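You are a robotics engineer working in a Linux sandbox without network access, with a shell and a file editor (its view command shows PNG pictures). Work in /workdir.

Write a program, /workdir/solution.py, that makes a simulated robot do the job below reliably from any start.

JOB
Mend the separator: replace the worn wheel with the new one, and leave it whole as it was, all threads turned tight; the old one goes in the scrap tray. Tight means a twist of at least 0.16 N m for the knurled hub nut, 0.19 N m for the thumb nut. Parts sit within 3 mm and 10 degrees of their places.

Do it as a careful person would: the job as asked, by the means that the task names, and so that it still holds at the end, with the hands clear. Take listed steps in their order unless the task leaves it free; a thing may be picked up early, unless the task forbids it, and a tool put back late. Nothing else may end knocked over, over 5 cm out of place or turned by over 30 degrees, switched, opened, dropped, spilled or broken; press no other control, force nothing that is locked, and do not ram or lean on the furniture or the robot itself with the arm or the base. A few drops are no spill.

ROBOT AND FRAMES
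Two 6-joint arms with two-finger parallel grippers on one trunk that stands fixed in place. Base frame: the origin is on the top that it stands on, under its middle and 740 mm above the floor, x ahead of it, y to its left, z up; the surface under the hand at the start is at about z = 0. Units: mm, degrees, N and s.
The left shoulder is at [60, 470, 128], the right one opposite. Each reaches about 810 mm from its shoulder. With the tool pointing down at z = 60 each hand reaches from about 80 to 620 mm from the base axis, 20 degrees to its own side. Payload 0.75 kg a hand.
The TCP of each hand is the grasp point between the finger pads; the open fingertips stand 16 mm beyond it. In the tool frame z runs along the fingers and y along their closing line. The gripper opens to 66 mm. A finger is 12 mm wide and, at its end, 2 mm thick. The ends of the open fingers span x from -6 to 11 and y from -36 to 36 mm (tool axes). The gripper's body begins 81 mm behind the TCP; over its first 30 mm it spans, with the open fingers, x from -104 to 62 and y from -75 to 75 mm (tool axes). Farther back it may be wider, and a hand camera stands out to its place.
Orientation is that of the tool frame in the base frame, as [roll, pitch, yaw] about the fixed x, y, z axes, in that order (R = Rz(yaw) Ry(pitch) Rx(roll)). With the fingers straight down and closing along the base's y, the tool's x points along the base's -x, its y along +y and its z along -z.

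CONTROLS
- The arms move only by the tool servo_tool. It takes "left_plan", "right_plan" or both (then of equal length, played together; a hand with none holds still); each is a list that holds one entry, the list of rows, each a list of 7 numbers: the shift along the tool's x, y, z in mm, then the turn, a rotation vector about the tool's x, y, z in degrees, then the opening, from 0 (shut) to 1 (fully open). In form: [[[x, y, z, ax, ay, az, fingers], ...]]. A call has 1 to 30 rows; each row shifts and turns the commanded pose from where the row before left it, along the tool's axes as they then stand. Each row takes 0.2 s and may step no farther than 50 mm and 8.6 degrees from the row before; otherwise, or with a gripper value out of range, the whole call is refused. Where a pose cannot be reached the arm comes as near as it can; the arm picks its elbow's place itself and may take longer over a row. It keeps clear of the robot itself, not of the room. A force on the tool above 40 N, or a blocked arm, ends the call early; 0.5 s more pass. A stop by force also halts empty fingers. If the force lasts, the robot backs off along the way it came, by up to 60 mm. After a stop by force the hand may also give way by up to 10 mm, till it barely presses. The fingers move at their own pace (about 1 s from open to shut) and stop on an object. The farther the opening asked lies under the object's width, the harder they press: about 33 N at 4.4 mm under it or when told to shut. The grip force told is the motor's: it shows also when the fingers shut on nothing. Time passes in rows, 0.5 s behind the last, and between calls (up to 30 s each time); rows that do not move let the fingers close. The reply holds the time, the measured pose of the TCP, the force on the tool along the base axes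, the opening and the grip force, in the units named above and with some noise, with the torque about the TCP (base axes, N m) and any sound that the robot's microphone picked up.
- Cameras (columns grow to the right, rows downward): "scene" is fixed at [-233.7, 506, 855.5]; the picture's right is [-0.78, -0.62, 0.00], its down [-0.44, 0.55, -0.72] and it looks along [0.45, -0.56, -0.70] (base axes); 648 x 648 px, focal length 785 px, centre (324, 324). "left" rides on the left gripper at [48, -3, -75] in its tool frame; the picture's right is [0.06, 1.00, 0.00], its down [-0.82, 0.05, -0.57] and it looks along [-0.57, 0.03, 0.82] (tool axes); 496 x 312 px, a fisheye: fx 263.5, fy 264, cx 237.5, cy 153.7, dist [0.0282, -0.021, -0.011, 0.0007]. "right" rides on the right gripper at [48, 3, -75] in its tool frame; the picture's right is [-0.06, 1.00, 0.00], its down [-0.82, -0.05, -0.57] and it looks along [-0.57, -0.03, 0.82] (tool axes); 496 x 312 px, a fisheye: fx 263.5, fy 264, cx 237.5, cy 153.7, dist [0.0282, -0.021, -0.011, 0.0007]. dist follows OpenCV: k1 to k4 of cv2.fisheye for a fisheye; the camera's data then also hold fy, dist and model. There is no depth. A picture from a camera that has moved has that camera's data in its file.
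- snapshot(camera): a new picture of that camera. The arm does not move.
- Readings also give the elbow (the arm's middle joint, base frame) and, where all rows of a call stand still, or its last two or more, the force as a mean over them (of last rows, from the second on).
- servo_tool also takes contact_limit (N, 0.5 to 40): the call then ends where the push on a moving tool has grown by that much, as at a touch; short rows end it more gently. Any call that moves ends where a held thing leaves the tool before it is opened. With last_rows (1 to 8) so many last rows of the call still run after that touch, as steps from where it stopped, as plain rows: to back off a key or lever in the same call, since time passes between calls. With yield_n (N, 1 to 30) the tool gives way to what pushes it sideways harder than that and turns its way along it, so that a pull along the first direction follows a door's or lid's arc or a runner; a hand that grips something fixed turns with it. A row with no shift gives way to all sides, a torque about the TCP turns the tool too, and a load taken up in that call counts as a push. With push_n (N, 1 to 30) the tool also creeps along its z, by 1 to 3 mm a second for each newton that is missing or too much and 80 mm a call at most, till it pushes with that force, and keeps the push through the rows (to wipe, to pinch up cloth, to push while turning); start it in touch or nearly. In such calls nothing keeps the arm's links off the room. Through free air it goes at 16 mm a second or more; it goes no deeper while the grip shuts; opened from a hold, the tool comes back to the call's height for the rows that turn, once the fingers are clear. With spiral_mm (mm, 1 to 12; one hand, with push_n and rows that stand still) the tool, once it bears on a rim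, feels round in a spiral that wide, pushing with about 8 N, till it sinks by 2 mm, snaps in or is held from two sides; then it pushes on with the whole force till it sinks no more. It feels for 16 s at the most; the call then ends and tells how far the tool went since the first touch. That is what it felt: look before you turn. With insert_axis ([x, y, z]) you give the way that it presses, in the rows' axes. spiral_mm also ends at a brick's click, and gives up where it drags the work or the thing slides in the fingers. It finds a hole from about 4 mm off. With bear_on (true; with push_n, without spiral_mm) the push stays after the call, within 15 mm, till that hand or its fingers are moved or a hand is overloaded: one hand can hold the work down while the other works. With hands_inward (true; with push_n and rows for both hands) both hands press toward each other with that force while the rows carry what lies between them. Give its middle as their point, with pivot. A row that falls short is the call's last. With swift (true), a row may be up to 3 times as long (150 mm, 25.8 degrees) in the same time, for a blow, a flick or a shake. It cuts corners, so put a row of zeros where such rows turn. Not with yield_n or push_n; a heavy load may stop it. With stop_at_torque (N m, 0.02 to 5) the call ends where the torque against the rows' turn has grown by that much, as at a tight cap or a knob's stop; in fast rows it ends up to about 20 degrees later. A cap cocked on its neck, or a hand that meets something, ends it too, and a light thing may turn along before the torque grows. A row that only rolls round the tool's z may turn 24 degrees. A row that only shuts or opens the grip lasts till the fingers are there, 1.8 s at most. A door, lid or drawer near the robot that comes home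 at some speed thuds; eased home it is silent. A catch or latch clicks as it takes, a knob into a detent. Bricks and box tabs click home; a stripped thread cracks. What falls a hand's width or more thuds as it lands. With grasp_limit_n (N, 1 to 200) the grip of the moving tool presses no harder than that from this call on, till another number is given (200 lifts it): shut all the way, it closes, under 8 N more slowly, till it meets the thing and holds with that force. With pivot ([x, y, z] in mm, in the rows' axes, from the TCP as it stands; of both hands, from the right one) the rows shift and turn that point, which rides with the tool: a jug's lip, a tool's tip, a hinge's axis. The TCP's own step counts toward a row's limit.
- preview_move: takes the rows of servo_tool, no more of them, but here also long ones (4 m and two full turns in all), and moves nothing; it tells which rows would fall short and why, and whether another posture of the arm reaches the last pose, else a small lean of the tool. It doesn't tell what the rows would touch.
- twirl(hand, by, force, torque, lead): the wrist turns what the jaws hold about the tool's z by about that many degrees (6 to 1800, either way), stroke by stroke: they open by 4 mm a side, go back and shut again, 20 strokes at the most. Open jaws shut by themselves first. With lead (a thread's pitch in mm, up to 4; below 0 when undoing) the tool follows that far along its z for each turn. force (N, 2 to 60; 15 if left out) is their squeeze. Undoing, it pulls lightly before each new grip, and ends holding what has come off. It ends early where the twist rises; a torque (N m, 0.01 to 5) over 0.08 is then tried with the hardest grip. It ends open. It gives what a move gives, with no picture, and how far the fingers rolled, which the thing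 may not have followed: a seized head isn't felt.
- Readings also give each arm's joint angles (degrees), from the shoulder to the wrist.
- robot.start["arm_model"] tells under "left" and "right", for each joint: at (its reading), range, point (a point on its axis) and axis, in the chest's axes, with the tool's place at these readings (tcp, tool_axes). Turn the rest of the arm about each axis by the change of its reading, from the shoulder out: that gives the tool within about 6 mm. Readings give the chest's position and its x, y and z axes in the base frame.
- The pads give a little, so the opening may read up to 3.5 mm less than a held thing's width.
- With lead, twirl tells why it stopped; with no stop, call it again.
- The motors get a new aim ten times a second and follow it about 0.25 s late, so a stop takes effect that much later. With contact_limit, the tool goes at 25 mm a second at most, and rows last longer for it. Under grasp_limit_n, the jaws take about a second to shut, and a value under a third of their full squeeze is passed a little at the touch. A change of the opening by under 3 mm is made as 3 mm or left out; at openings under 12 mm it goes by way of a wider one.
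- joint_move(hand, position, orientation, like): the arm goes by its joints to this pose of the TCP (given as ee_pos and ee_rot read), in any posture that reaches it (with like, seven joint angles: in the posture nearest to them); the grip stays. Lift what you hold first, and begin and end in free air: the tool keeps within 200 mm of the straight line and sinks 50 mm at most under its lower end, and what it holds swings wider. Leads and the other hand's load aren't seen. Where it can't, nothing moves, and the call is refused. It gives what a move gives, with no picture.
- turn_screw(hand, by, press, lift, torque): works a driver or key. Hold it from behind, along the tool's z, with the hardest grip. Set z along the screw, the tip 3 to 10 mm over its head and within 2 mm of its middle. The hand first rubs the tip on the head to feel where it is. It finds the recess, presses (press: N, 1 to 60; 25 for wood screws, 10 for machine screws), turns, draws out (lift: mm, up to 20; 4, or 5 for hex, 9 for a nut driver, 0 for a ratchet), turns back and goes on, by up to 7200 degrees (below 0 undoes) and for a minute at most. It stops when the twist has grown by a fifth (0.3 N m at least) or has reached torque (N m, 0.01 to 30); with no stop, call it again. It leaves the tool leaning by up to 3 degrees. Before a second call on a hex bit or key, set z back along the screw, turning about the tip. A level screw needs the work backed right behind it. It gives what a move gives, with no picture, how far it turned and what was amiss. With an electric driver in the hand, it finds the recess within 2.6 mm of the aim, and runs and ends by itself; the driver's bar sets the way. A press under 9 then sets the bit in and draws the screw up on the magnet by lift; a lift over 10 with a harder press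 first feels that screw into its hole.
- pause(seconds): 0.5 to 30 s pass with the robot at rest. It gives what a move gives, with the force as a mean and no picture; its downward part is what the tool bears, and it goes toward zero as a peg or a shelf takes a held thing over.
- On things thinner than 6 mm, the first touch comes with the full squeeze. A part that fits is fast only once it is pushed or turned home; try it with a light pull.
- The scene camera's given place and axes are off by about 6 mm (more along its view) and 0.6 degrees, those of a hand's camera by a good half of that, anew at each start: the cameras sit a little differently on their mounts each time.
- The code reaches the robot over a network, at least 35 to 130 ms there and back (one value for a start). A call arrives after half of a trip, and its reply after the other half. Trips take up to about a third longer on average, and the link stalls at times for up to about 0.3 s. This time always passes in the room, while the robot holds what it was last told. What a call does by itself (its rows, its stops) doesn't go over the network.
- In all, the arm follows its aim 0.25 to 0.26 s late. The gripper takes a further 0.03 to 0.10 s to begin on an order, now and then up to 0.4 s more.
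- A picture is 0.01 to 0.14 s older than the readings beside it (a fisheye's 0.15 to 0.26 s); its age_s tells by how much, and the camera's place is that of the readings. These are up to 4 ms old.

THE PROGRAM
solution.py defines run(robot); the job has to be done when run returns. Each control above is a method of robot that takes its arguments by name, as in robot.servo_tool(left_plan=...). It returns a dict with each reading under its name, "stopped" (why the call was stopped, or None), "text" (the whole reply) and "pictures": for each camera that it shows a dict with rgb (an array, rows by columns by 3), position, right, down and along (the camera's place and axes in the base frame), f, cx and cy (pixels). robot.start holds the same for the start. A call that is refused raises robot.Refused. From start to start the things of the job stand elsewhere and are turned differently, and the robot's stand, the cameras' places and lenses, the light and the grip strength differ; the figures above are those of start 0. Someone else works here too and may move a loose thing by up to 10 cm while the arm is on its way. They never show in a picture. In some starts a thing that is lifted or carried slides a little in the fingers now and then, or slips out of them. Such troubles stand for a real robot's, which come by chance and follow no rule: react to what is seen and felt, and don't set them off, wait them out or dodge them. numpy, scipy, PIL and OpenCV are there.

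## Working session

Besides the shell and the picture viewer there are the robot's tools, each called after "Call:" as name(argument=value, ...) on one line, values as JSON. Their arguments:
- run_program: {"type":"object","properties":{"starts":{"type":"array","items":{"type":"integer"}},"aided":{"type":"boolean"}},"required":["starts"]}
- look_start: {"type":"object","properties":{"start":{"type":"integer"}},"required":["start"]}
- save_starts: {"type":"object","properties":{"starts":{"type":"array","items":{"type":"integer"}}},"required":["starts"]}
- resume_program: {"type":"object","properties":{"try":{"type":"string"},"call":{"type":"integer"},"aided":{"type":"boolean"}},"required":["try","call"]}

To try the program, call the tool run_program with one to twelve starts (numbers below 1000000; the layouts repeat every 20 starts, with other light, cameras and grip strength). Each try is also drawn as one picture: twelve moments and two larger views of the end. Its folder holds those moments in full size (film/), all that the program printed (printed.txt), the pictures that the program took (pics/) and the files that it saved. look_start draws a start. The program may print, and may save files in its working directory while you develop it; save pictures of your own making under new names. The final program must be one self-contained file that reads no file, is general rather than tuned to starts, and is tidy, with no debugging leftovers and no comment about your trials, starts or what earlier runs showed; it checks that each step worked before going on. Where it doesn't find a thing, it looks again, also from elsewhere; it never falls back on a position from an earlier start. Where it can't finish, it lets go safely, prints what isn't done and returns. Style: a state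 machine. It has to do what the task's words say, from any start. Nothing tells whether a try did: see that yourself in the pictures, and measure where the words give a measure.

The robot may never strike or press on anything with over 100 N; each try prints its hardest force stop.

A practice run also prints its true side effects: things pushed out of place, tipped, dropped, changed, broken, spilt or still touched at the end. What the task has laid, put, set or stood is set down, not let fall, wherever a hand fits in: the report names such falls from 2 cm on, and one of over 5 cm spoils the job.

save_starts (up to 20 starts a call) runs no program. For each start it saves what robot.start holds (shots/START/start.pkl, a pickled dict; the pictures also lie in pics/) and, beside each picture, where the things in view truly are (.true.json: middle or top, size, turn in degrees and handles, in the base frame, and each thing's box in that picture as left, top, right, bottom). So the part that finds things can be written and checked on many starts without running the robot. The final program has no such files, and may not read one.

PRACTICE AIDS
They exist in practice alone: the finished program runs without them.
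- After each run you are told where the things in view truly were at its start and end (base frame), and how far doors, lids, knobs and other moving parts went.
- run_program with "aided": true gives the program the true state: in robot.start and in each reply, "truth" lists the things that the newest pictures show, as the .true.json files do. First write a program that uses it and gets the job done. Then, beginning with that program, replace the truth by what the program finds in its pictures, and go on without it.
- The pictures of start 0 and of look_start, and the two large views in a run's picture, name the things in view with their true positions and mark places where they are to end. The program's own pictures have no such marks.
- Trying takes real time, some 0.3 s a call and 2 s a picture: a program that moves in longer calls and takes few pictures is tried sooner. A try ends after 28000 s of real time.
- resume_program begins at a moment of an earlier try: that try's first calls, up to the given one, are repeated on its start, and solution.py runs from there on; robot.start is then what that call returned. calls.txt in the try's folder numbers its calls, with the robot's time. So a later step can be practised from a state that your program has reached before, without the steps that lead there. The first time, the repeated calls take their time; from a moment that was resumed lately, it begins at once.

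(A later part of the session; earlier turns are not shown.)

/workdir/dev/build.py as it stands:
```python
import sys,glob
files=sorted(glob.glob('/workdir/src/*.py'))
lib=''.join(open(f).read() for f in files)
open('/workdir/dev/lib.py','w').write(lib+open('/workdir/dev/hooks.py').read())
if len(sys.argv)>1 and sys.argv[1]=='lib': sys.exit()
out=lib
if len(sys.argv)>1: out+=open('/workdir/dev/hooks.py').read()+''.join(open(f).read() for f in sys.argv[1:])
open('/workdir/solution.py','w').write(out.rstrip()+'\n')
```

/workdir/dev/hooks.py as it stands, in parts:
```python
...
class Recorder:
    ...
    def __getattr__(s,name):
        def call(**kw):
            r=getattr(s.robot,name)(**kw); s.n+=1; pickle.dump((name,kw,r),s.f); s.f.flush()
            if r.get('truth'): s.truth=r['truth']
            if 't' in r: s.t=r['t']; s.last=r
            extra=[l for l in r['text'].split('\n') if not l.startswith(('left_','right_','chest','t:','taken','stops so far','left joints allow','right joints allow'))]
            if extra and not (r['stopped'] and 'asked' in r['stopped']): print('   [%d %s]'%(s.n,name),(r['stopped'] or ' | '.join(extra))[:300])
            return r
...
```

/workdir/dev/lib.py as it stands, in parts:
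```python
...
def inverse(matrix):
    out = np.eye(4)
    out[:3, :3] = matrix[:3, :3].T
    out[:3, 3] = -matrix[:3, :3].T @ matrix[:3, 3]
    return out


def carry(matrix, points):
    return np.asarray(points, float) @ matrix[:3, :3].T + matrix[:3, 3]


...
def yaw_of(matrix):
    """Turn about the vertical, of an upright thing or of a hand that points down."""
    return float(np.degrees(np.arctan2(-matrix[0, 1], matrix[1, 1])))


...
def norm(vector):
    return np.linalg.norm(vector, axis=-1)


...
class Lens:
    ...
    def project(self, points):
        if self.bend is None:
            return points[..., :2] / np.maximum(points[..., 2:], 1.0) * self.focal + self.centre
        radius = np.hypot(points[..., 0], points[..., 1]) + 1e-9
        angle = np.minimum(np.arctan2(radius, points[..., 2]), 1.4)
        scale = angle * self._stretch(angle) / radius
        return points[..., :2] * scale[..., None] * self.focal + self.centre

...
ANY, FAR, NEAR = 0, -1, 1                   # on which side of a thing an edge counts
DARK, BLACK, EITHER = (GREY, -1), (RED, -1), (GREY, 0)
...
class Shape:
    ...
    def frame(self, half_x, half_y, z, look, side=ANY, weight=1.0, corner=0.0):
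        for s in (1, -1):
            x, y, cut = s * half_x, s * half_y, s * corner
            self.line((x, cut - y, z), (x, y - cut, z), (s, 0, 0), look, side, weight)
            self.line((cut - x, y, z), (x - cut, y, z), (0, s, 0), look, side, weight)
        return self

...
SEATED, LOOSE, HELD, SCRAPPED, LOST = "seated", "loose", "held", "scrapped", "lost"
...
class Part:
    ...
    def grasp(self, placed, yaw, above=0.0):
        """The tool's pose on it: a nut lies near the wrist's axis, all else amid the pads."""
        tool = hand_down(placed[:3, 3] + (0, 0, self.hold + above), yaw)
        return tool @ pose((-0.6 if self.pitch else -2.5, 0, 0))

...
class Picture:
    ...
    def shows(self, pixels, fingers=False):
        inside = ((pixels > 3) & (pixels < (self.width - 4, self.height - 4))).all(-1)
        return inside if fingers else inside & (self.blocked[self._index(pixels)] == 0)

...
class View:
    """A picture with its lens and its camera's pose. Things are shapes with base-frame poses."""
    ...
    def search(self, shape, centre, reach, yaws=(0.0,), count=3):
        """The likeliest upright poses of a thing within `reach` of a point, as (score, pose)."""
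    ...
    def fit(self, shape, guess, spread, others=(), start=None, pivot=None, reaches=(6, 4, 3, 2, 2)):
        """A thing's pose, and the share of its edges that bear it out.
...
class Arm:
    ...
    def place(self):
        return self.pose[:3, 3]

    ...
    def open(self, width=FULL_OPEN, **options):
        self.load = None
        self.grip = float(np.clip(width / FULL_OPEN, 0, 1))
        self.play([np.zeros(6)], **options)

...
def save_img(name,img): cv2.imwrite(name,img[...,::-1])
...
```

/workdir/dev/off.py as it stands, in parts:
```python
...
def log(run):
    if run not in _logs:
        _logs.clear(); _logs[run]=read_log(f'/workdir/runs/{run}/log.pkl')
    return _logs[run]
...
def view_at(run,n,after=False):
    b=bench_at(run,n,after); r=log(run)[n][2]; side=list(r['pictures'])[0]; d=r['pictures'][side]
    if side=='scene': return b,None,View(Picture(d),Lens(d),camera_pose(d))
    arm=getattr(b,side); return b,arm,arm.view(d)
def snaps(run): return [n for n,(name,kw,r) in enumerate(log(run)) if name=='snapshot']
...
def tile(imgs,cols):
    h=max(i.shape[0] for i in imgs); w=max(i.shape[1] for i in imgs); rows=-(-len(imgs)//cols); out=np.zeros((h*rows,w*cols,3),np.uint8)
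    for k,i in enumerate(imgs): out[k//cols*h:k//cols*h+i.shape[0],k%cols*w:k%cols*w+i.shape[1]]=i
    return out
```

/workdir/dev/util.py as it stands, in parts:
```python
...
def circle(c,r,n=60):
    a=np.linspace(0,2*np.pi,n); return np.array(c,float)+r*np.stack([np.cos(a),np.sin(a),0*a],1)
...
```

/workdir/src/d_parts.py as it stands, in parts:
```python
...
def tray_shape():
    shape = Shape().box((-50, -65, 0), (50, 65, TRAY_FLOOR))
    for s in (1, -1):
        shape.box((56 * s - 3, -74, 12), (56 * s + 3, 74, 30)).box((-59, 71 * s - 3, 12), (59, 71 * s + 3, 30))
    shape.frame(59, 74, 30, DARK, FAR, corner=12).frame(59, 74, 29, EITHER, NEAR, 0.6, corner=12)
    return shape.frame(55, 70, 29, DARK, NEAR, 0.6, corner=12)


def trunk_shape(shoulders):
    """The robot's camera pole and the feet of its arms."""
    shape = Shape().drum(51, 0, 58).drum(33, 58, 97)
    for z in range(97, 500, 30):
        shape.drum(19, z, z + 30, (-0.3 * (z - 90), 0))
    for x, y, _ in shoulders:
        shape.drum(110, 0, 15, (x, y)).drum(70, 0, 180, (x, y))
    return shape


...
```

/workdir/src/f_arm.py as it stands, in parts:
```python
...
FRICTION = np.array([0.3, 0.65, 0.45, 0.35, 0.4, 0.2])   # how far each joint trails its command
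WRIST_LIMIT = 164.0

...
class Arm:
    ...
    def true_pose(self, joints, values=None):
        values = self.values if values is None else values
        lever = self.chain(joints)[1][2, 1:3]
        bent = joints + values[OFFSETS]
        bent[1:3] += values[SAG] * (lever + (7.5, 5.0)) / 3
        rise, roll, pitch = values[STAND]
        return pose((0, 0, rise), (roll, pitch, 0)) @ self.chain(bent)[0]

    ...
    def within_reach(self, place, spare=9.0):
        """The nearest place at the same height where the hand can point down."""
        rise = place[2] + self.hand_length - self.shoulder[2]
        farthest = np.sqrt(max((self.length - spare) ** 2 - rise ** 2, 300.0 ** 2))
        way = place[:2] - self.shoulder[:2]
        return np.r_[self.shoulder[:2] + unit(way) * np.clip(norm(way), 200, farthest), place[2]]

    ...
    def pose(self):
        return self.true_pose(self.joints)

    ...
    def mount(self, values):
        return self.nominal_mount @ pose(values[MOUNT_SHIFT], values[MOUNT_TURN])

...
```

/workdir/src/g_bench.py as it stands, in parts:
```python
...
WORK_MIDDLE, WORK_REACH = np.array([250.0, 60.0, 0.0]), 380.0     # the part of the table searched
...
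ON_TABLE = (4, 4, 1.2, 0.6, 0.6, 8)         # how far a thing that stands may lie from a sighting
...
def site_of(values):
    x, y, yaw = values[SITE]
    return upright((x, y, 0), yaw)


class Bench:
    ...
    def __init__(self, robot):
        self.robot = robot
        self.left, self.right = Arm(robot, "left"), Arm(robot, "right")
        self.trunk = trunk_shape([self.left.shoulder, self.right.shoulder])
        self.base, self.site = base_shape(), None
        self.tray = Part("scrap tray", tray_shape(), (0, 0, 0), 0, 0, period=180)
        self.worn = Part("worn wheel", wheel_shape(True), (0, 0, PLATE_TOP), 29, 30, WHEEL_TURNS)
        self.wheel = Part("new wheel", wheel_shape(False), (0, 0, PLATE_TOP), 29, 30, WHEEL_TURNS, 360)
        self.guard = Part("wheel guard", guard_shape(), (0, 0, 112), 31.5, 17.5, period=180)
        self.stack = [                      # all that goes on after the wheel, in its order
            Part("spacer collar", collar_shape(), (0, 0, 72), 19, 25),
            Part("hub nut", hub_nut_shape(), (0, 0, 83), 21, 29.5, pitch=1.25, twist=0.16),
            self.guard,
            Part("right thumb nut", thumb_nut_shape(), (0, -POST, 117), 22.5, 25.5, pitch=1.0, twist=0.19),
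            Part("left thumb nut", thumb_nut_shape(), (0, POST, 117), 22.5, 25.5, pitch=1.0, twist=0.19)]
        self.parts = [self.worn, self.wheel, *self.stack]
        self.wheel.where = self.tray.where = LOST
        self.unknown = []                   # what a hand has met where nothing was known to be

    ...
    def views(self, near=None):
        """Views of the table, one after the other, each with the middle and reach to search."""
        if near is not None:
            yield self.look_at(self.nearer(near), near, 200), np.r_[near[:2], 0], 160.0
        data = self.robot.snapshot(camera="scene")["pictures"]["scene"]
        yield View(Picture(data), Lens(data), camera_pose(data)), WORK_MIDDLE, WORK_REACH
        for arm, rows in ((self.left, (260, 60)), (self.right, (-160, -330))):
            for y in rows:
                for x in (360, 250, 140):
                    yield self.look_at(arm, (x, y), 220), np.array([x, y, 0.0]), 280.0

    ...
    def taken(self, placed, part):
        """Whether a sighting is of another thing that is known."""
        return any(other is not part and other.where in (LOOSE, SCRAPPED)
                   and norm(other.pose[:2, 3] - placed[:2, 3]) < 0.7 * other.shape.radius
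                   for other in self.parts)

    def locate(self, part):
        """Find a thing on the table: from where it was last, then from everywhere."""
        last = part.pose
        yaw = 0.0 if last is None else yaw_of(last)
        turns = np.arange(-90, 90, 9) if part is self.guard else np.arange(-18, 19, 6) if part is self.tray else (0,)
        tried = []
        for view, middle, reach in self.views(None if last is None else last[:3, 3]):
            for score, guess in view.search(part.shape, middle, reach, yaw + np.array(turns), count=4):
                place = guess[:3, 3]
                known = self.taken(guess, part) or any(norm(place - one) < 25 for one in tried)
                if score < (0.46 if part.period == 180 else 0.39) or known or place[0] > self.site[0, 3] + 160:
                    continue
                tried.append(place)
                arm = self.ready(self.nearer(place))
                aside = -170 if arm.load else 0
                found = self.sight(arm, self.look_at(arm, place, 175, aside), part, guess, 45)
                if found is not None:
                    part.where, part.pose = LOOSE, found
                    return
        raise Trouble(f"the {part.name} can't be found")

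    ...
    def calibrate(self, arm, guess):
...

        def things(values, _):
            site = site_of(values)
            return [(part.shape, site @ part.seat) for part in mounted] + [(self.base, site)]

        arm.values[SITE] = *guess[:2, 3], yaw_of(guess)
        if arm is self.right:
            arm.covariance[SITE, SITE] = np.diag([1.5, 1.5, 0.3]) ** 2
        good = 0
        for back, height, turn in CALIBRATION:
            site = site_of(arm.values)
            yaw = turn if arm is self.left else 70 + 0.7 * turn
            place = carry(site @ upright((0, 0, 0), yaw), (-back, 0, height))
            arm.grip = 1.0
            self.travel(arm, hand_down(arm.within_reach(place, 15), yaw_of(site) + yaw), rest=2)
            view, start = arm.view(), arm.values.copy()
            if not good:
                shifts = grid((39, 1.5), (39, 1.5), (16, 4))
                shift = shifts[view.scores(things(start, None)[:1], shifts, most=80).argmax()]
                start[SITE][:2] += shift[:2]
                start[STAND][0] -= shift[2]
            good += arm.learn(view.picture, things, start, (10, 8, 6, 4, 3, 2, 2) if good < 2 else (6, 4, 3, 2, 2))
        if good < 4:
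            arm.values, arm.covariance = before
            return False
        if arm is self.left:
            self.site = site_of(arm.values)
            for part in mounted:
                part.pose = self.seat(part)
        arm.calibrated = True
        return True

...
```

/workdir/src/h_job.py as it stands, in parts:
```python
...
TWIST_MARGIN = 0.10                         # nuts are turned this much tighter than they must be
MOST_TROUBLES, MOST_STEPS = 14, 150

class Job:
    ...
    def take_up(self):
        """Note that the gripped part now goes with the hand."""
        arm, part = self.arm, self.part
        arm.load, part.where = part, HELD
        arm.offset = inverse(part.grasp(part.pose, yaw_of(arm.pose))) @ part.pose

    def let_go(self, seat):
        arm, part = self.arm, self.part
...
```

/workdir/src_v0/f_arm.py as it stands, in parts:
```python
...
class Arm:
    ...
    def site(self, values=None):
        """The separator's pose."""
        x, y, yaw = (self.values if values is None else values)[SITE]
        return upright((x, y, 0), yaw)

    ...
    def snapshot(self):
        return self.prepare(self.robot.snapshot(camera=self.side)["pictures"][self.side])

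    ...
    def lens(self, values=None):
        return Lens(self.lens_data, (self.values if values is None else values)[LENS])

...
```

View /tmp/m.png

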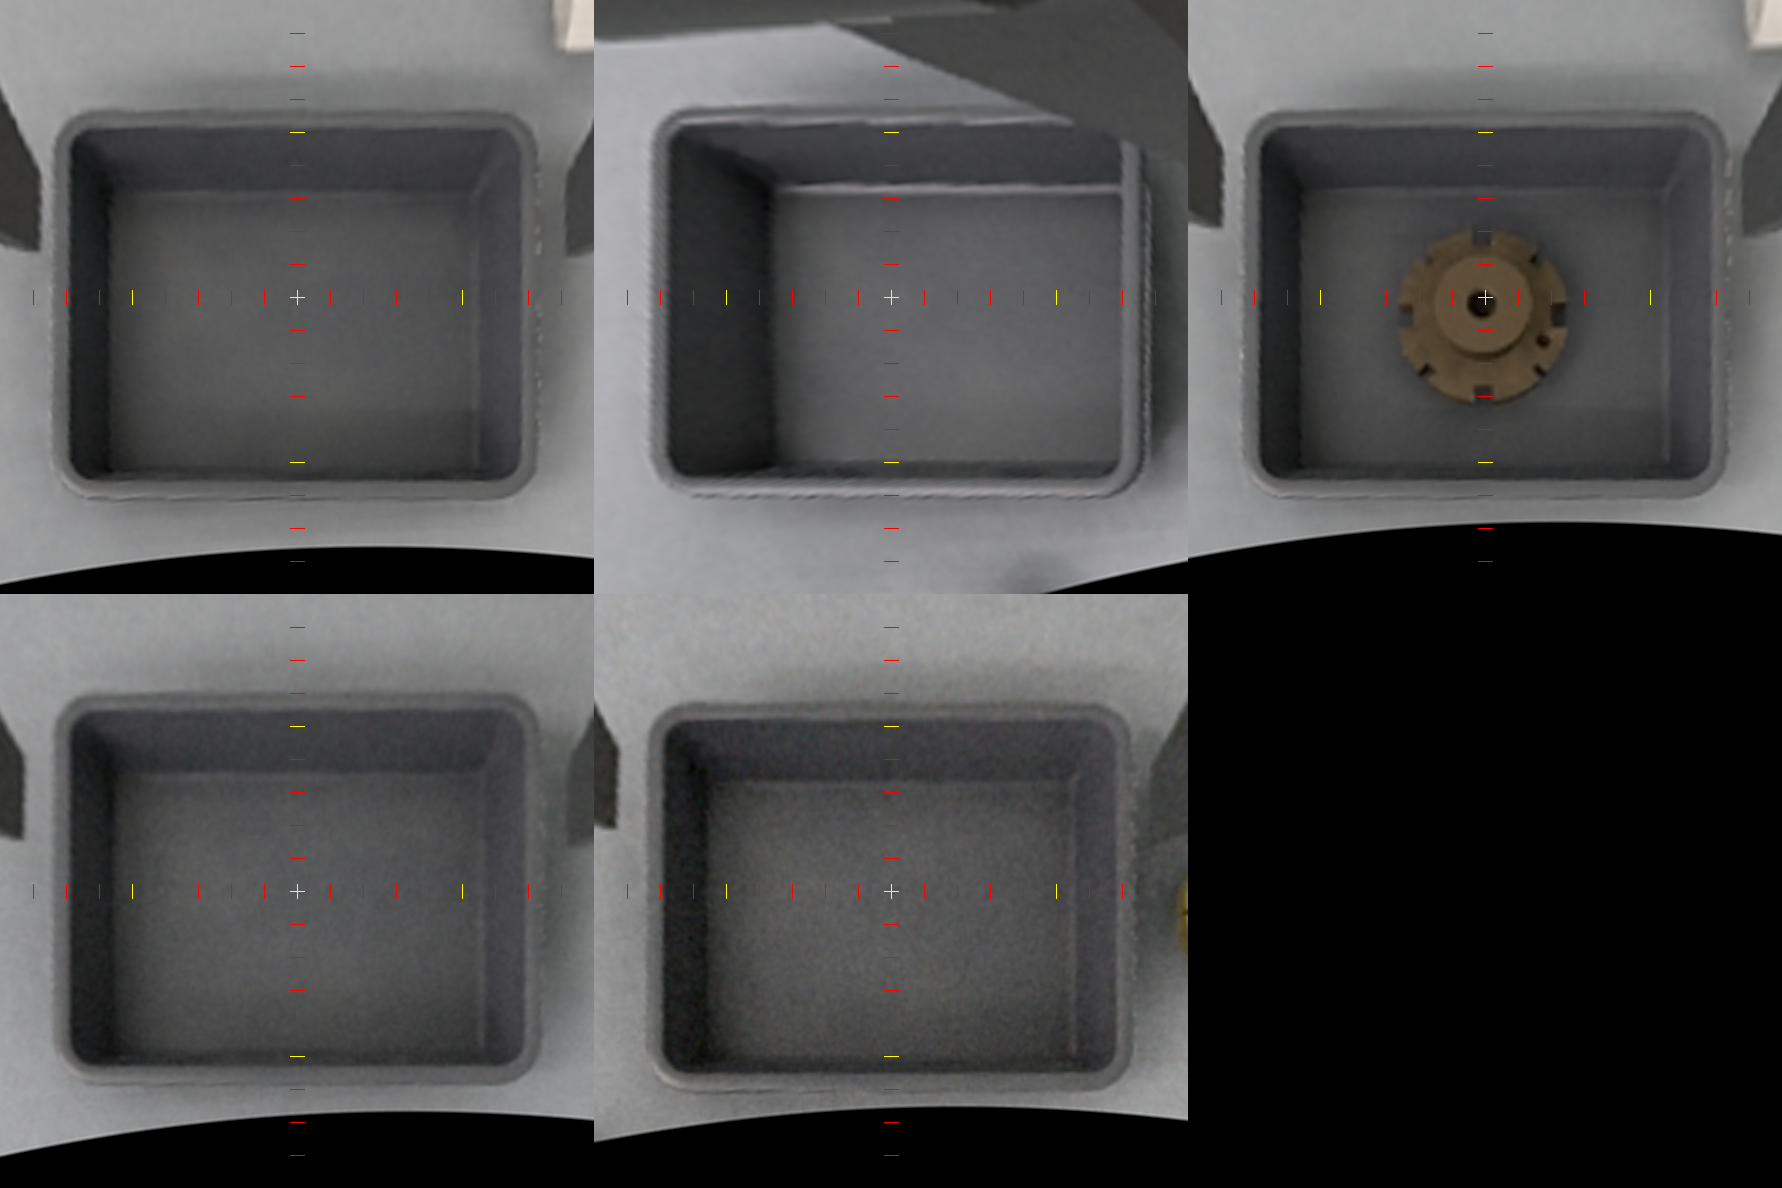

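```bash
cd /workdir && python3 - <<'E'
p='src/d_parts.py'; s=open(p).read()
old=s[s.index("    shape.frame(59, 74, 30, DARK, FAR"):s.index("def trunk_shape")]
s=s.replace(old,"""    return shape.frame(53.3, 68.4, 29.8, DARK, corner=8).frame(58.6, 73.6, 29.8, DARK, weight=0.6, corner=12)


""")
open(p,'w').write(s)
E
python3 dev/build.py lib; cat > /tmp/t.py <<'E'
from off import *
imgs=[]
for run,ns in (('010_start0',(249,257,266,268)),('010_start4',(246,265))):
    S=snaps(run)
    for n in S:
        if not 244<n<300: continue
        b,arm,v=view_at(run,n)
        if arm is None or arm.side!='left': continue
        px=v.lens.project(carry(v.to_camera@b.site,[(0,0,z) for z in (50,85,92.5,95,100)]))
        if not v.picture.shows(px).all() or norm(carry(v.to_camera@b.site,(0,0,92)))>260: continue
        c=px[2]; M=np.array([[10,0,200-10*c[0]],[0,10,200-10*c[1]]])
        im=cv2.warpAffine((255*np.clip(v.picture.rgb/260,0,1)).astype(np.uint8),M,(400,400),flags=cv2.INTER_CUBIC)
        a=np.arange(24)*np.pi/12
        for z,col in ((92.5,(0,255,0)),(96,(255,0,0))):
            for p in v.lens.project(carry(v.to_camera@b.site,np.c_[4*np.cos(a),4*np.sin(a),0*a+z])): cv2.circle(im,tuple(np.round(M@np.r_[p,1]).astype(int)),1,col,-1)
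        cv2.putText(im,f'{run} {n}',(5,15),0,.5,(255,255,0)); imgs.append(im)
save_img('/tmp/m.png',tile(imgs[:12],4))
E
dev/py /tmp/t.py
```

```text
(no output)
```

View /tmp/m.png

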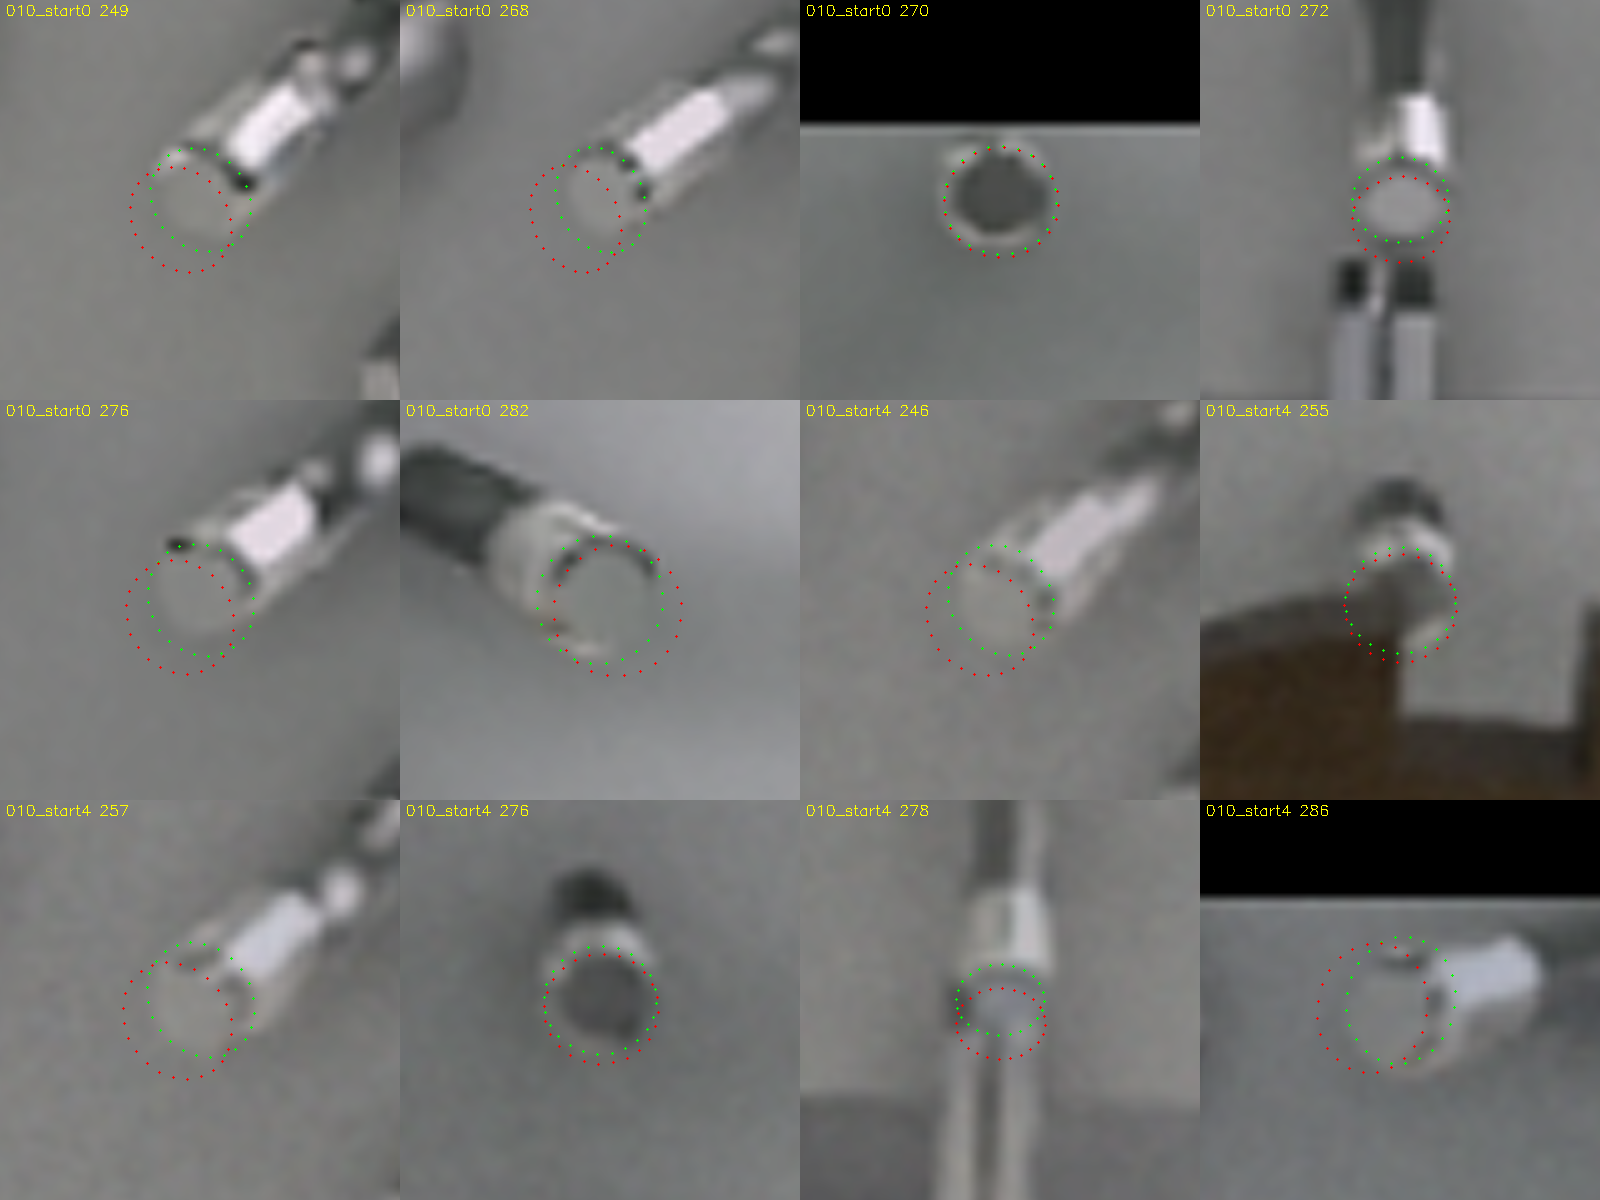

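```bash
cd /workdir && ls runs/009_start0 | head -50; cut -c1-220 runs/009_start0/printed.txt | head -70
```

```text
calls.txt
d_bare.pkl
film
film.png
log.pkl
pics
printed.txt
shot_bare0.pkl
shot_bare0.png
shot_bare1.pkl
shot_bare1.png
shot_bare2.pkl
shot_bare2.png
shot_bare3.pkl
shot_bare3.png
shot_bare4.pkl
shot_bare4.png
shot_collar0.pkl
shot_collar0.png
shot_collar1.pkl
shot_collar1.png
shot_collar2.pkl
shot_collar2.png
shot_collar_down.pkl
shot_collar_down.png
shot_collar_grip.pkl
shot_collar_grip.png
shot_collar_put.pkl
shot_collar_put.png
shot_collar_put2.pkl
shot_collar_put2.png
shot_collar_up.pkl
shot_collar_up.png
shot_hubgrip.pkl
shot_hubgrip.png
shot_hubheld.pkl
shot_hubheld.png
shot_hubnut_down.pkl
shot_hubnut_down.png
shot_hubnut_put.pkl
shot_hubnut_put.png
shot_hubnut_put2.pkl
shot_hubnut_put2.png
shot_hubturn1.pkl
shot_hubturn1.png
shot_hubturn3.pkl
shot_hubturn3.png
shot_hubturn5.pkl
shot_hubturn5.png
shot_new0.pkl
24 305.7
26 refused row 1 steps farther than a row can; nothing moved
50 refused row 1 steps farther than a row can; nothing moved
72 refused row 1 steps farther than a row can; nothing moved
75 refused row 1 steps farther than a row can; nothing moved
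settle True 3 [ 0.59 -0.34  0.07 -0.17 -0.2   0.19]
settle True 7 [-0.22 -0.01 -0.12 -0.04  0.02 -0.02]
shut at [ -0.27  -0.63 104.22] yaw -90.0 tilt [-0.02 -0.12] open 29.0 sq 33.1 F [-2.5  3.6  0.9] M [0.01 0.03 0.  ]
break at [ -0.26  -0.73 104.22] yaw -89.2 tilt [ 0.02 -0.13] open 29.0 sq 32.6 F [-1.6  2.8  0.7] M [ 0.08  0.02 -0.34]
break at [ -0.26  -0.72 104.2 ] yaw -87.3 tilt [-0.01 -0.09] open 29.0 sq 33.4 F [-1.4  2.7  0.5] M [-0.06 -0.07 -0.35]
break at [ -0.18  -0.82 104.2 ] yaw -85.5 tilt [-0.02 -0.12] open 29.0 sq 33.3 F [-1.7  2.2  0.2] M [-0.05 -0.09 -0.33]
break at [ -0.17  -0.91 104.2 ] yaw -83.2 tilt [ 0.03 -0.1 ] open 29.0 sq 33.4 F [-1.3  3.3  0. ] M [-0.07 -0.07 -0.32]
break at [ -0.08  -1.01 104.3 ] yaw -81.1 tilt [ 0.02 -0.14] open 29.0 sq 33.4 F [-1.2  2.8 -0.3] M [-0.04  0.03 -0.34]
break at [ -0.07  -0.91 104.3 ] yaw -79.2 tilt [-0.03 -0.11] open 29.0 sq 33.1 F [-1.6  3.2  0. ] M [-0.06  0.04 -0.31]
   truth [([280.0, 60.0, 91.0], -81.0, 0, [30.0, 30.0, 16.0], [83.0, 99.0])]
settle True 1 [ 0.68  0.62  0.21  0.03 -0.21  0.47]
rolled 342 at [ -0.51   0.73 104.25] yaw 103.3 tilt [-0.47  0.01] open 28.0 sq 33.3 F [-0.3 -0.7  0.5] M [-0.05 -0.05 -0.09]
pull at [ -0.57   0.84 104.47] yaw 103.8 tilt [-0.26  0.03] open 28.0 sq 32.9 F [  0.7  -2.5 -13.9] M [-0.21 -0.04  0.  ]
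   truth [([280.0, 60.0, 92.0], -121.0, 0, [30.0, 30.0, 16.0], [84.0, 100.0])]
settle True 3 [-0.35 -0.08 -0.12  0.05  0.06 -0.18]
rolled 672 at [ -0.37  -0.62 106.3 ] yaw 103.5 tilt [-0.02 -0.15] open 28.0 sq 33.1 F [-1.3  3.2  0.5] M [-0.19 -0.03 -0.01]
pull at [ -0.27  -0.49 106.41] yaw 103.9 tilt [-0.05  0.1 ] open 28.0 sq 33.2 F [  1.9  -4.7 -11. ] M [-0.22 -0.05 -0.06]
   truth [([280.0, 60.0, 94.0], -152.0, 0, [30.0, 30.0, 16.0], [86.0, 102.0])]
settle True 1 [ 0.05 -0.57 -0.91  0.02 -0.09  0.52]
rolled 1002 at [ -0.65  -0.32 108.72] yaw 103.1 tilt [-0.16  0.04] open 28.0 sq 33.7 F [-1.3  3.7  0.1] M [-0.15  0.   -0.01]
pull at [ -0.65  -0.21 108.83] yaw 103.9 tilt [-0.17  0.21] open 28.0 sq 32.6 F [  1.9  -4.5 -16.7] M [-0.25 -0.01 -0.04]
   truth [([280.0, 60.0, 95.0], 178.0, 0, [30.0, 30.0, 16.0], [87.0, 103.0])]
settle True 2 [-0.54  0.7   0.41  0.13  0.01  0.24]
rolled 1332 at [ -0.54  -1.23 108.2 ] yaw 103.0 tilt [ 0.06 -0.13] open 28.0 sq 32.7 F [0.3 1.5 3.3] M [-0.04  0.17 -0.06]
pull at [ -0.45  -1.1  108.41] yaw 103.4 tilt [0.04 0.02] open 28.0 sq 32.8 F [  3.2  -6.1 -17.6] M [-0.17 -0.06 -0.03]
   truth [([280.0, 60.0, 96.0], 147.0, 0, [30.0, 30.0, 16.0], [88.0, 104.0])]
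settle True 3 [ 0.94 -0.17 -0.31 -0.17 -0.12 -0.  ]
rolled 1662 at [ -0.73   1.18 109.92] yaw 103.2 tilt [-0.43  0.29] open 28.3 sq 32.8 F [-1.3  2.5  6.8] M [-0.14  0.04 -0.08]
pull at [ -0.72   1.29 110.25] yaw 104.0 tilt [-0.15  0.51] open 28.3 sq 32.7 F [  1.1  -1.  -14.6] M [-0.18  0.07 -0.04]
   truth [([280.0, 60.0, 97.0], 118.0, 0, [30.0, 30.0, 16.0], [89.0, 105.0])]
settle True 2 [-0.05 -0.08  0.59 -0.11 -0.2  -0.2 ]
rolled 1992 at [ -0.56  -0.01 110.  ] yaw 103.4 tilt [-0.39  0.16] open 28.3 sq 32.7 F [0.6 1.4 4.1] M [-0.14  0.05 -0.02]
pull at [ -0.53   0.07 110.24] yaw 104.5 tilt [-0.1   0.32] open 28.3 sq 33.7 F [  1.5  -3.1 -16.1] M [-0.19  0.   -0.05]
   truth [([280.0, 60.0, 98.0], 88.0, 0, [30.0, 30.0, 16.0], [90.0, 106.0])]
settle True 2 [-0.35  0.33  0.29  0.04 -0.07 -0.  ]
rolled 2322 at [ -0.25  -1.31 111.2 ] yaw 103.5 tilt [ 0.07 -0.07] open 28.0 sq 32.8 F [0.2 2.2 3.1] M [ 0.08 -0.03 -0.02]
pull at [ -0.81   0.59 114.64] yaw 104.1 tilt [-0.34  0.46] open 28.0 sq 33.2 F [-0.7 -0.1 -2.2] M [-0.02  0.    0.04]
   truth [([282.0, 61.0, 156.0], -46.0, 1, [30.0, 30.0, 16.0], [148.0, 164.0])]
settle True 1 [-1.    0.06  1.21  0.06  0.23  0.35]
down 2 at [-159.67  228.67   22.64] yaw 0.0 tilt [ 0.13 -0.48] open 28.0 sq 33.4 F [ 0.8 -0.4  1.1] M [ 0.05 -0.01 -0.07]
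down 0 at [-158.82  230.53   20.58] yaw 0.0 tilt [0.31 0.14] open 28.0 sq 33.4 F [ 0.4  1.  -0.4] M [ 0.03 -0.03 -0.02]
down -2 at [-159.05  228.62   19.69] yaw 0.0 tilt [ 0.24 -0.37] open 28.0 sq 33.0 F [-0.1  0.2  6. ] M [0.07 0.06 0.01]
down -4 at [-158.94  228.41   19.46] yaw -0.0 tilt [ 0.3  -0.48] open 28.3 sq 33.0 F [ 0.4  5.8 19.4] M [ 0.22  0.09 -0.02]
   truth [([123.0, 288.0, 8.0], -46.0, 0, [30.0, 30.0, 16.0], [0.0, 16.0])]
settle True 7 [ 0.34 -0.58  0.58 -0.19 -0.1   0.03]
settle True 5 [ 0.61 -0.24 -0.17 -0.12 -0.24 -0.24]
collar at [-0.74  0.07 91.26] yaw 60.0 tilt [-0.28  0.03] open 22.8 sq 32.8 F [ 1.8 -3.8 -0.9] M [ 0.01 -0.01  0.05]
lift 4 at [-0.7   0.14 93.19] yaw 60.0 tilt [-0.19  0.23] open 22.8 sq 33.1 F [ 0.6 -1.7 -2.6] M [-0.11 -0.01 -0.01]
lift 10 at [ -0.06  -0.4  103.11] yaw 59.9 tilt [-0.01  0.14] open 22.8 sq 33.4 F [-0.1 -1.3 -0.4] M [ 0.03  0.04 -0.01]
lift 20 at [ -0.54   0.7  109.63] yaw 60.2 tilt [-0.08  0.2 ] open 22.8 sq 33.2 F [-0.1 -2.1 -1.1] M [-0.08 -0.03 -0.03]
lift 30 at [ -0.51   0.29 120.45] yaw 60.1 tilt [-0.18  0.39] open 22.8 sq 32.7 F [ 1.1 -0.1 -1.6] M [-0.06 -0.06  0.02]
   truth [([280.0, 61.0, 107.0], -91.0, 0, [25.0, 25.0, 11.0], [102.0, 113.0])]
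settle True 1 [-0.42 -0.39  1.14  0.14  0.13 -0.15]
down 2 at [-204.68  189.84   19.37] yaw 0.1 tilt [0.08 0.09] open 22.8 sq 33.0 F [ 0.1 -1.1  1.1] M [-0.02  0.02 -0.02]
down 0 at [-205.15  189.34   18.76] yaw 0.2 tilt [-0.03 -0.36] open 22.8 sq 32.9 F [ 0.7 -2.3 -0.2] M [0.01 0.01 0.  ]
down -2 at [-205.24  189.34   18.55] yaw -0.2 tilt [-0.06 -0.34] open 22.4 sq 33.5 F [-1.4  3.  10.3] M [0.16 0.05 0.09]
   truth [([76.0, 249.0, 6.0], -152.0, 0, [25.0, 25.0, 11.0], [0.0, 11.0])]
settle True 4 [ 0.26 -0.28 -0.43 -0.22 -0.09 -0.03]
settle True 7 [ 0.08 -0.05  0.42 -0.13  0.01 -0.11]
wheel at [-0.03  0.13 78.9 ] yaw 60.0 tilt [0.24 0.2 ] open 28.0 sq 33.0 F [ 1.1 -2.3 -0.6] M [0.01 0.   0.  ]
lift 4 at [-0.56  0.07 79.28] yaw 60.2 tilt [-0.02  0.11] open 28.0 sq 33.1 F [ 2.  -2.5 -2.1] M [-0.07 -0.14  0.12]
lift 10 at [-0.42  0.54 86.5 ] yaw 60.2 tilt [-0.37  0.36] open 27.6 sq 33.4 F [ 1.8 -2.1 -5.6] M [-0.17 -0.15  0.02]
lift 20 at [ -0.37   0.52 100.31] yaw 59.6 tilt [-0.22  0.24] open 27.6 sq 32.6 F [ 1.9 -1.9 -5.5] M [-0.11 -0.03  0.02]
lift 30 at [ -0.55   0.79 109.01] yaw 59.4 tilt [-0.22  0.18] open 27.6 sq 33.1 F [ 1.1 -2.8 -5.4] M [-0.14 -0.01 -0.03]
lift 40 at [ -0.6    0.77 119.17] yaw 60.0 tilt [0.18 0.41] open 27.6 sq 33.3 F [ 1.2 -1.4 -4.5] M [-0.12 -0.01  0.01]
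```

```bash
cd /workdir && python3 - <<'E'
def sub(p,*pairs):
    s=open(p).read()
    for a,b in pairs:
        assert s.count(a)==1,(p,a,s.count(a)); s=s.replace(a,b)
    open(p,'w').write(s)
sub('src/f_arm.py',("WRIST_LIMIT = 164.0","WRIST_LIMIT = 165.0\nNEAREST = {\"left\": 200.0, \"right\": 275.0}   # to the shoulder; a wall stands behind the right elbow"),
 ("np.clip(norm(way), 200, farthest)","np.clip(norm(way), NEAREST[self.side], farthest)"))
sub('src/g_bench.py',
 ("        return any(other is not part and other.where in (LOOSE, SCRAPPED)","        return part is not self.tray and any(other is not part and other.where in (LOOSE, SCRAPPED)"),
 ("        self.unknown = []  ","        self.overview = []                  # the left arm's first views of the table\n        self.unknown = []  "),
 ("""        data = self.robot.snapshot(camera="scene")""","""        elif self.overview:
            yield from ((view, WORK_MIDDLE, WORK_REACH) for view in self.overview)
        data = self.robot.snapshot(camera="scene")"""),
 ("""        good = 0
""","""        good, taken = 0, []
"""),
 ("""            view, start = arm.view(), arm.values.copy()
""","""            view, start = arm.view(), arm.values.copy()
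            taken.append((view, arm.joints))
"""),
 ("""            self.site = site_of(arm.values)
""","""            self.site = site_of(arm.values)
            self.overview = [View(view.picture, view.lens, arm.true_pose(joints) @ arm.mount(arm.values))
                             for view, joints in (taken[2], taken[3], taken[0])]
"""))
sub('src/h_job.py',
 ("""        arm.offset = inverse(part.grasp(part.pose, yaw_of(arm.pose))) @ part.pose
""","""        arm.offset = inverse(part.grasp(part.pose, yaw_of(arm.pose))) @ part.pose
        arm.offset[::2, 3] = carry(inverse(arm.pose), part.pose[:3, 3])[::2]
"""))
s=open('dev/trace.py').read()
if 'MOST_TROUBLES' not in s: open('dev/trace.py','a').write("MOST_TROUBLES=2\n")
sub('dev/hooks.py',("'right joints allow'))]","'right joints allow','hardest press'))]"))
E
python3 dev/build.py lib; cat > /tmp/t.py <<'E'
from off import *
import time
for run in ('010_start0','010_start4','010_start15'):
    S=snaps(run)
    for n in S[:5]+S[5:40:3]:
        b,arm,v=view_at(run,max(n,1),True)
        if b.site is None: continue
        true=b.site@pose((10,260,0)); t=time.time()
        res=v.search(b.tray.shape,WORK_MIDDLE,WORK_REACH,np.arange(-18,19,6),3)
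        out=[]
        for sc,P in res:
            d=norm(P[:2,3]-true[:2,3]); f=v.fit(b.tray.shape,P,ON_TABLE,(),reaches=(8,5,3,2))
            out.append(f'{sc:.2f}{"*" if d<15 else " "} sup{f[1]:.2f}')
        wt=[x for x in log(run)[0][2]['truth'] if x['name']=='new wheel'][0]['centre']
        res=v.search(b.wheel.shape,WORK_MIDDLE,WORK_REACH,(0,),2)
        out+=['W']+[f'{sc:.2f}{"*" if norm(P[:2,3]-wt[:2])<20 else " "}' for sc,P in res]
        print(run,n,arm and arm.side,out,round(time.time()-t,1))
E
dev/py /tmp/t.py
```

```text
010_start0 2 left ['0.54* sup0.77', '0.36  sup0.37', '0.34  sup0.28', 'W', '0.38 ', '0.31 '] 5.3
010_start0 4 left ['0.36  sup0.25', '0.36* sup0.70', '0.36  sup0.27', 'W', '0.40*', '0.36 '] 5.2
010_start0 6 left ['0.37* sup0.82', '0.37  sup0.27', '0.35  sup0.45', 'W', '0.25 ', '0.23 '] 5.0
010_start0 8 left ['0.35  sup0.28', '0.33  sup0.27', '0.30  sup0.33', 'W', '0.37 ', '0.36 '] 5.1
010_start0 10 left ['0.55* sup0.63', '0.38  sup0.29', '0.36  sup0.22', 'W', '0.39 ', '0.31 '] 4.8
010_start0 11 None ['0.32  sup0.36', '0.26  sup0.28', '0.25  sup0.20', 'W', '0.51*', '0.30 '] 7.1
010_start0 17 left ['0.57* sup0.82', '0.36  sup0.35', '0.33  sup0.27', 'W', '0.25 ', '0.24 '] 4.6
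010_start0 22 left ['0.44  sup0.53', '0.40  sup0.42', '0.32  sup0.32', 'W', '0.53*', '0.35 '] 6.2
010_start0 29 right ['0.55* sup0.69', '0.33  sup0.31', '0.32  sup0.48', 'W', '0.53*', '0.23 '] 5.3
010_start0 85 left ['0.18  sup0.12', '0.16  sup0.04', '0.15  sup0.33', 'W', '0.47*', '0.21 '] 3.5
010_start0 142 left ['0.21  sup0.28', '0.21  sup0.28', '0.20  sup0.02', 'W', '0.51*', '0.26 '] 3.9
010_start0 224 left ['0.32* sup0.64', '0.10  sup0.07', '0.10  sup0.15', 'W', '0.20 ', '0.18 '] 3.3
010_start0 238 left ['0.30  sup0.33', '0.19  sup0.07', '0.19  sup0.35', 'W', '0.38 ', '0.23 '] 4.4
010_start0 255 left ['0.44* sup0.35', '0.13  sup0.12', '0.12  sup0.02', 'W', '0.41 ', '0.13 '] 2.8
010_start0 260 None ['0.35  sup0.52', '0.29  sup0.29', '0.28  sup0.35', 'W', '0.50*', '0.37 '] 7.0
010_start0 266 left ['0.54* sup0.77', '0.33  sup0.40', '0.31  sup0.32', 'W', '0.46*', '0.42 '] 4.4
010_start0 272 left ['0.54* sup0.80', '0.35  sup0.40', '0.34  sup0.34', 'W', '0.41 ', '0.38 '] 4.8
010_start4 3 left ['0.56* sup0.71', '0.41  sup0.19', '0.32  sup0.35', 'W', '0.50*', '0.26 '] 4.5
010_start4 5 left ['0.36  sup0.27', '0.33* sup0.74', '0.30  sup0.28', 'W', '0.49*', '0.34 '] 4.5
010_start4 7 left ['0.46* sup0.78', '0.37  sup0.28', '0.32  sup0.30', 'W', '0.25 ', '0.24 '] 4.3
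010_start4 9 left ['0.42  sup0.42', '0.37  sup0.37', '0.26  sup0.33', 'W', '0.47*', '0.24 '] 4.5
010_start4 11 left ['0.49* sup0.76', '0.46  sup0.29', '0.36  sup0.29', 'W', '0.47*', '0.32 '] 4.0
010_start4 12 None ['0.35* sup0.55', '0.29  sup0.24', '0.25  sup0.24', 'W', '0.51*', '0.27 '] 7.5
010_start4 17 None ['0.34  sup0.35', '0.33* sup0.53', '0.29  sup0.23', 'W', '0.51*', '0.27 '] 8.3
010_start4 24 right ['0.60* sup0.68', '0.31  sup0.26', '0.30  sup0.31', 'W', '0.24 ', '0.22 '] 5.5
010_start4 30 right ['0.34  sup0.31', '0.24  sup0.31', '0.22  sup0.56', 'W', '0.50*', '0.24 '] 3.5
010_start4 141 left ['0.20  sup0.05', '0.16  sup0.01', '0.10  sup0.24', 'W', '0.21 ', '0.13 '] 3.4
010_start4 161 left ['0.37  sup0.57', '0.25  sup0.10', '0.12  sup0.29', 'W', '0.18 ', '0.17 '] 3.8
010_start4 230 left ['0.12  sup0.07', '0.11  sup0.08', '0.10  sup0.05', 'W', '0.21 ', '0.15 '] 2.9
010_start4 247 None ['0.32* sup0.49', '0.28  sup0.29', '0.27  sup0.29', 'W', '0.51*', '0.28 '] 8.3
010_start4 253 left ['0.38  sup0.42', '0.29  sup0.12', '0.29  sup0.38', 'W', '0.28 ', '0.27 '] 4.5
010_start4 259 left ['0.44* sup1.00', '0.18  sup0.27', '0.18  sup0.24', 'W', '0.19 ', '0.18 '] 2.3
010_start4 267 left ['0.59* sup0.92', '0.29  sup0.38', '0.22  sup0.28', 'W', '0.39 ', '0.25 '] 2.8
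010_start4 272 left ['0.49* sup0.74', '0.30  sup0.26', '0.29  sup0.31', 'W', '0.41 ', '0.40 '] 3.7
010_start15 1 None ['0.38  sup0.42', '0.30  sup0.40', '0.30  sup0.39', 'W', '0.51*', '0.34 '] 7.1
010_start15 3 left ['0.55* sup0.67', '0.37  sup0.37', '0.36  sup0.38', 'W', '0.50*', '0.36 '] 4.9
010_start15 5 left ['0.42  sup0.63', '0.36  sup0.22', '0.36  sup0.34', 'W', '0.38 ', '0.32 '] 5.5
010_start15 7 left ['0.44* sup0.78', '0.35  sup0.30', '0.33  sup0.24', 'W', '0.28*', '0.24 '] 5.1
010_start15 9 left ['0.37  sup0.27', '0.33  sup0.42', '0.32  sup0.31', 'W', '0.29 ', '0.26 '] 4.7
010_start15 11 left ['0.48* sup0.79', '0.40  sup0.39', '0.35  sup0.31', 'W', '0.52*', '0.38 '] 4.3
010_start15 16 left ['0.57* sup0.84', '0.32  sup0.25', '0.32  sup0.33', 'W', '0.50*', '0.29 '] 4.1
010_start15 22 left ['0.56* sup0.68', '0.38  sup0.27', '0.35  sup0.25', 'W', '0.43*', '0.34 '] 4.5
010_start15 28 left ['0.42  sup0.44', '0.38  sup0.23', '0.35  sup0.32', 'W', '0.39 ', '0.31 '] 6.0
010_start15 36 left ['0.58* sup0.88', '0.33  sup0.43', '0.33  sup0.46', 'W', '0.54*', '0.34 '] 4.1
010_start15 45 right ['0.42  sup0.30', '0.33  sup0.33', '0.27  sup0.47', 'W', '0.37 ', '0.28 '] 4.8
010_start15 53 left ['0.41* sup0.92', '0.32  sup0.30', '0.29  sup0.31', 'W', '0.28 ', '0.25 '] 3.6
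010_start15 58 None ['0.36  sup0.41', '0.30  sup0.42', '0.30  sup0.39', 'W', '0.52*', '0.35 '] 6.1
010_start15 113 left ['0.24  sup0.44', '0.16  sup0.05', '0.16  sup0.11', 'W', '0.21 ', '0.17 '] 2.6
010_start15 184 left ['0.32  sup0.41', '0.18  sup0.28', '0.18  sup0.19', 'W', '0.39*', '0.21 '] 2.8
010_start15 249 left ['0.54* sup0.80', '0.38  sup0.32', '0.34  sup0.40', 'W', '0.52*', '0.38 '] 4.9
010_start15 254 left ['0.41* sup0.93', '0.32  sup0.37', '0.31  sup0.30', 'W', '0.29*', '0.26 '] 3.8
```

```bash
cd /workdir && cat > dev/ed.py <<'E'
def sub(p,*pairs):
    p='/workdir/'+p; s=open(p).read()
    for a,b in pairs:
        assert s.count(a)==1,(p,a,s.count(a)); s=s.replace(a,b)
    open(p,'w').write(s)
def between(p,a,b,new):
    p='/workdir/'+p; s=open(p).read(); assert s.count(a)==1,(a,s.count(a)); i=s.index(a); j=s.index(b,i) if b else len(s)
    open(p,'w').write(s[:i]+new+s[j:])
E
dev/py - <<'E'
from ed import *
sub('src/g_bench.py',("""                if score < (0.46 if part.period == 180 else 0.39) or known or place[0] > self.site[0, 3] + 160:
                    continue
""","""                if known or place[0] > self.site[0, 3] + 160:
                    continue
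                if score < 0.46 and score + view.fit(part.shape, guess, ON_TABLE)[1] < 1.0:
                    continue
"""))
E
python3 dev/build.py dev/trace.py; nohup top -b -d 120 -n 20 -w 150 > /tmp/top.txt 2>&1 &
```

```text
(no output)
```

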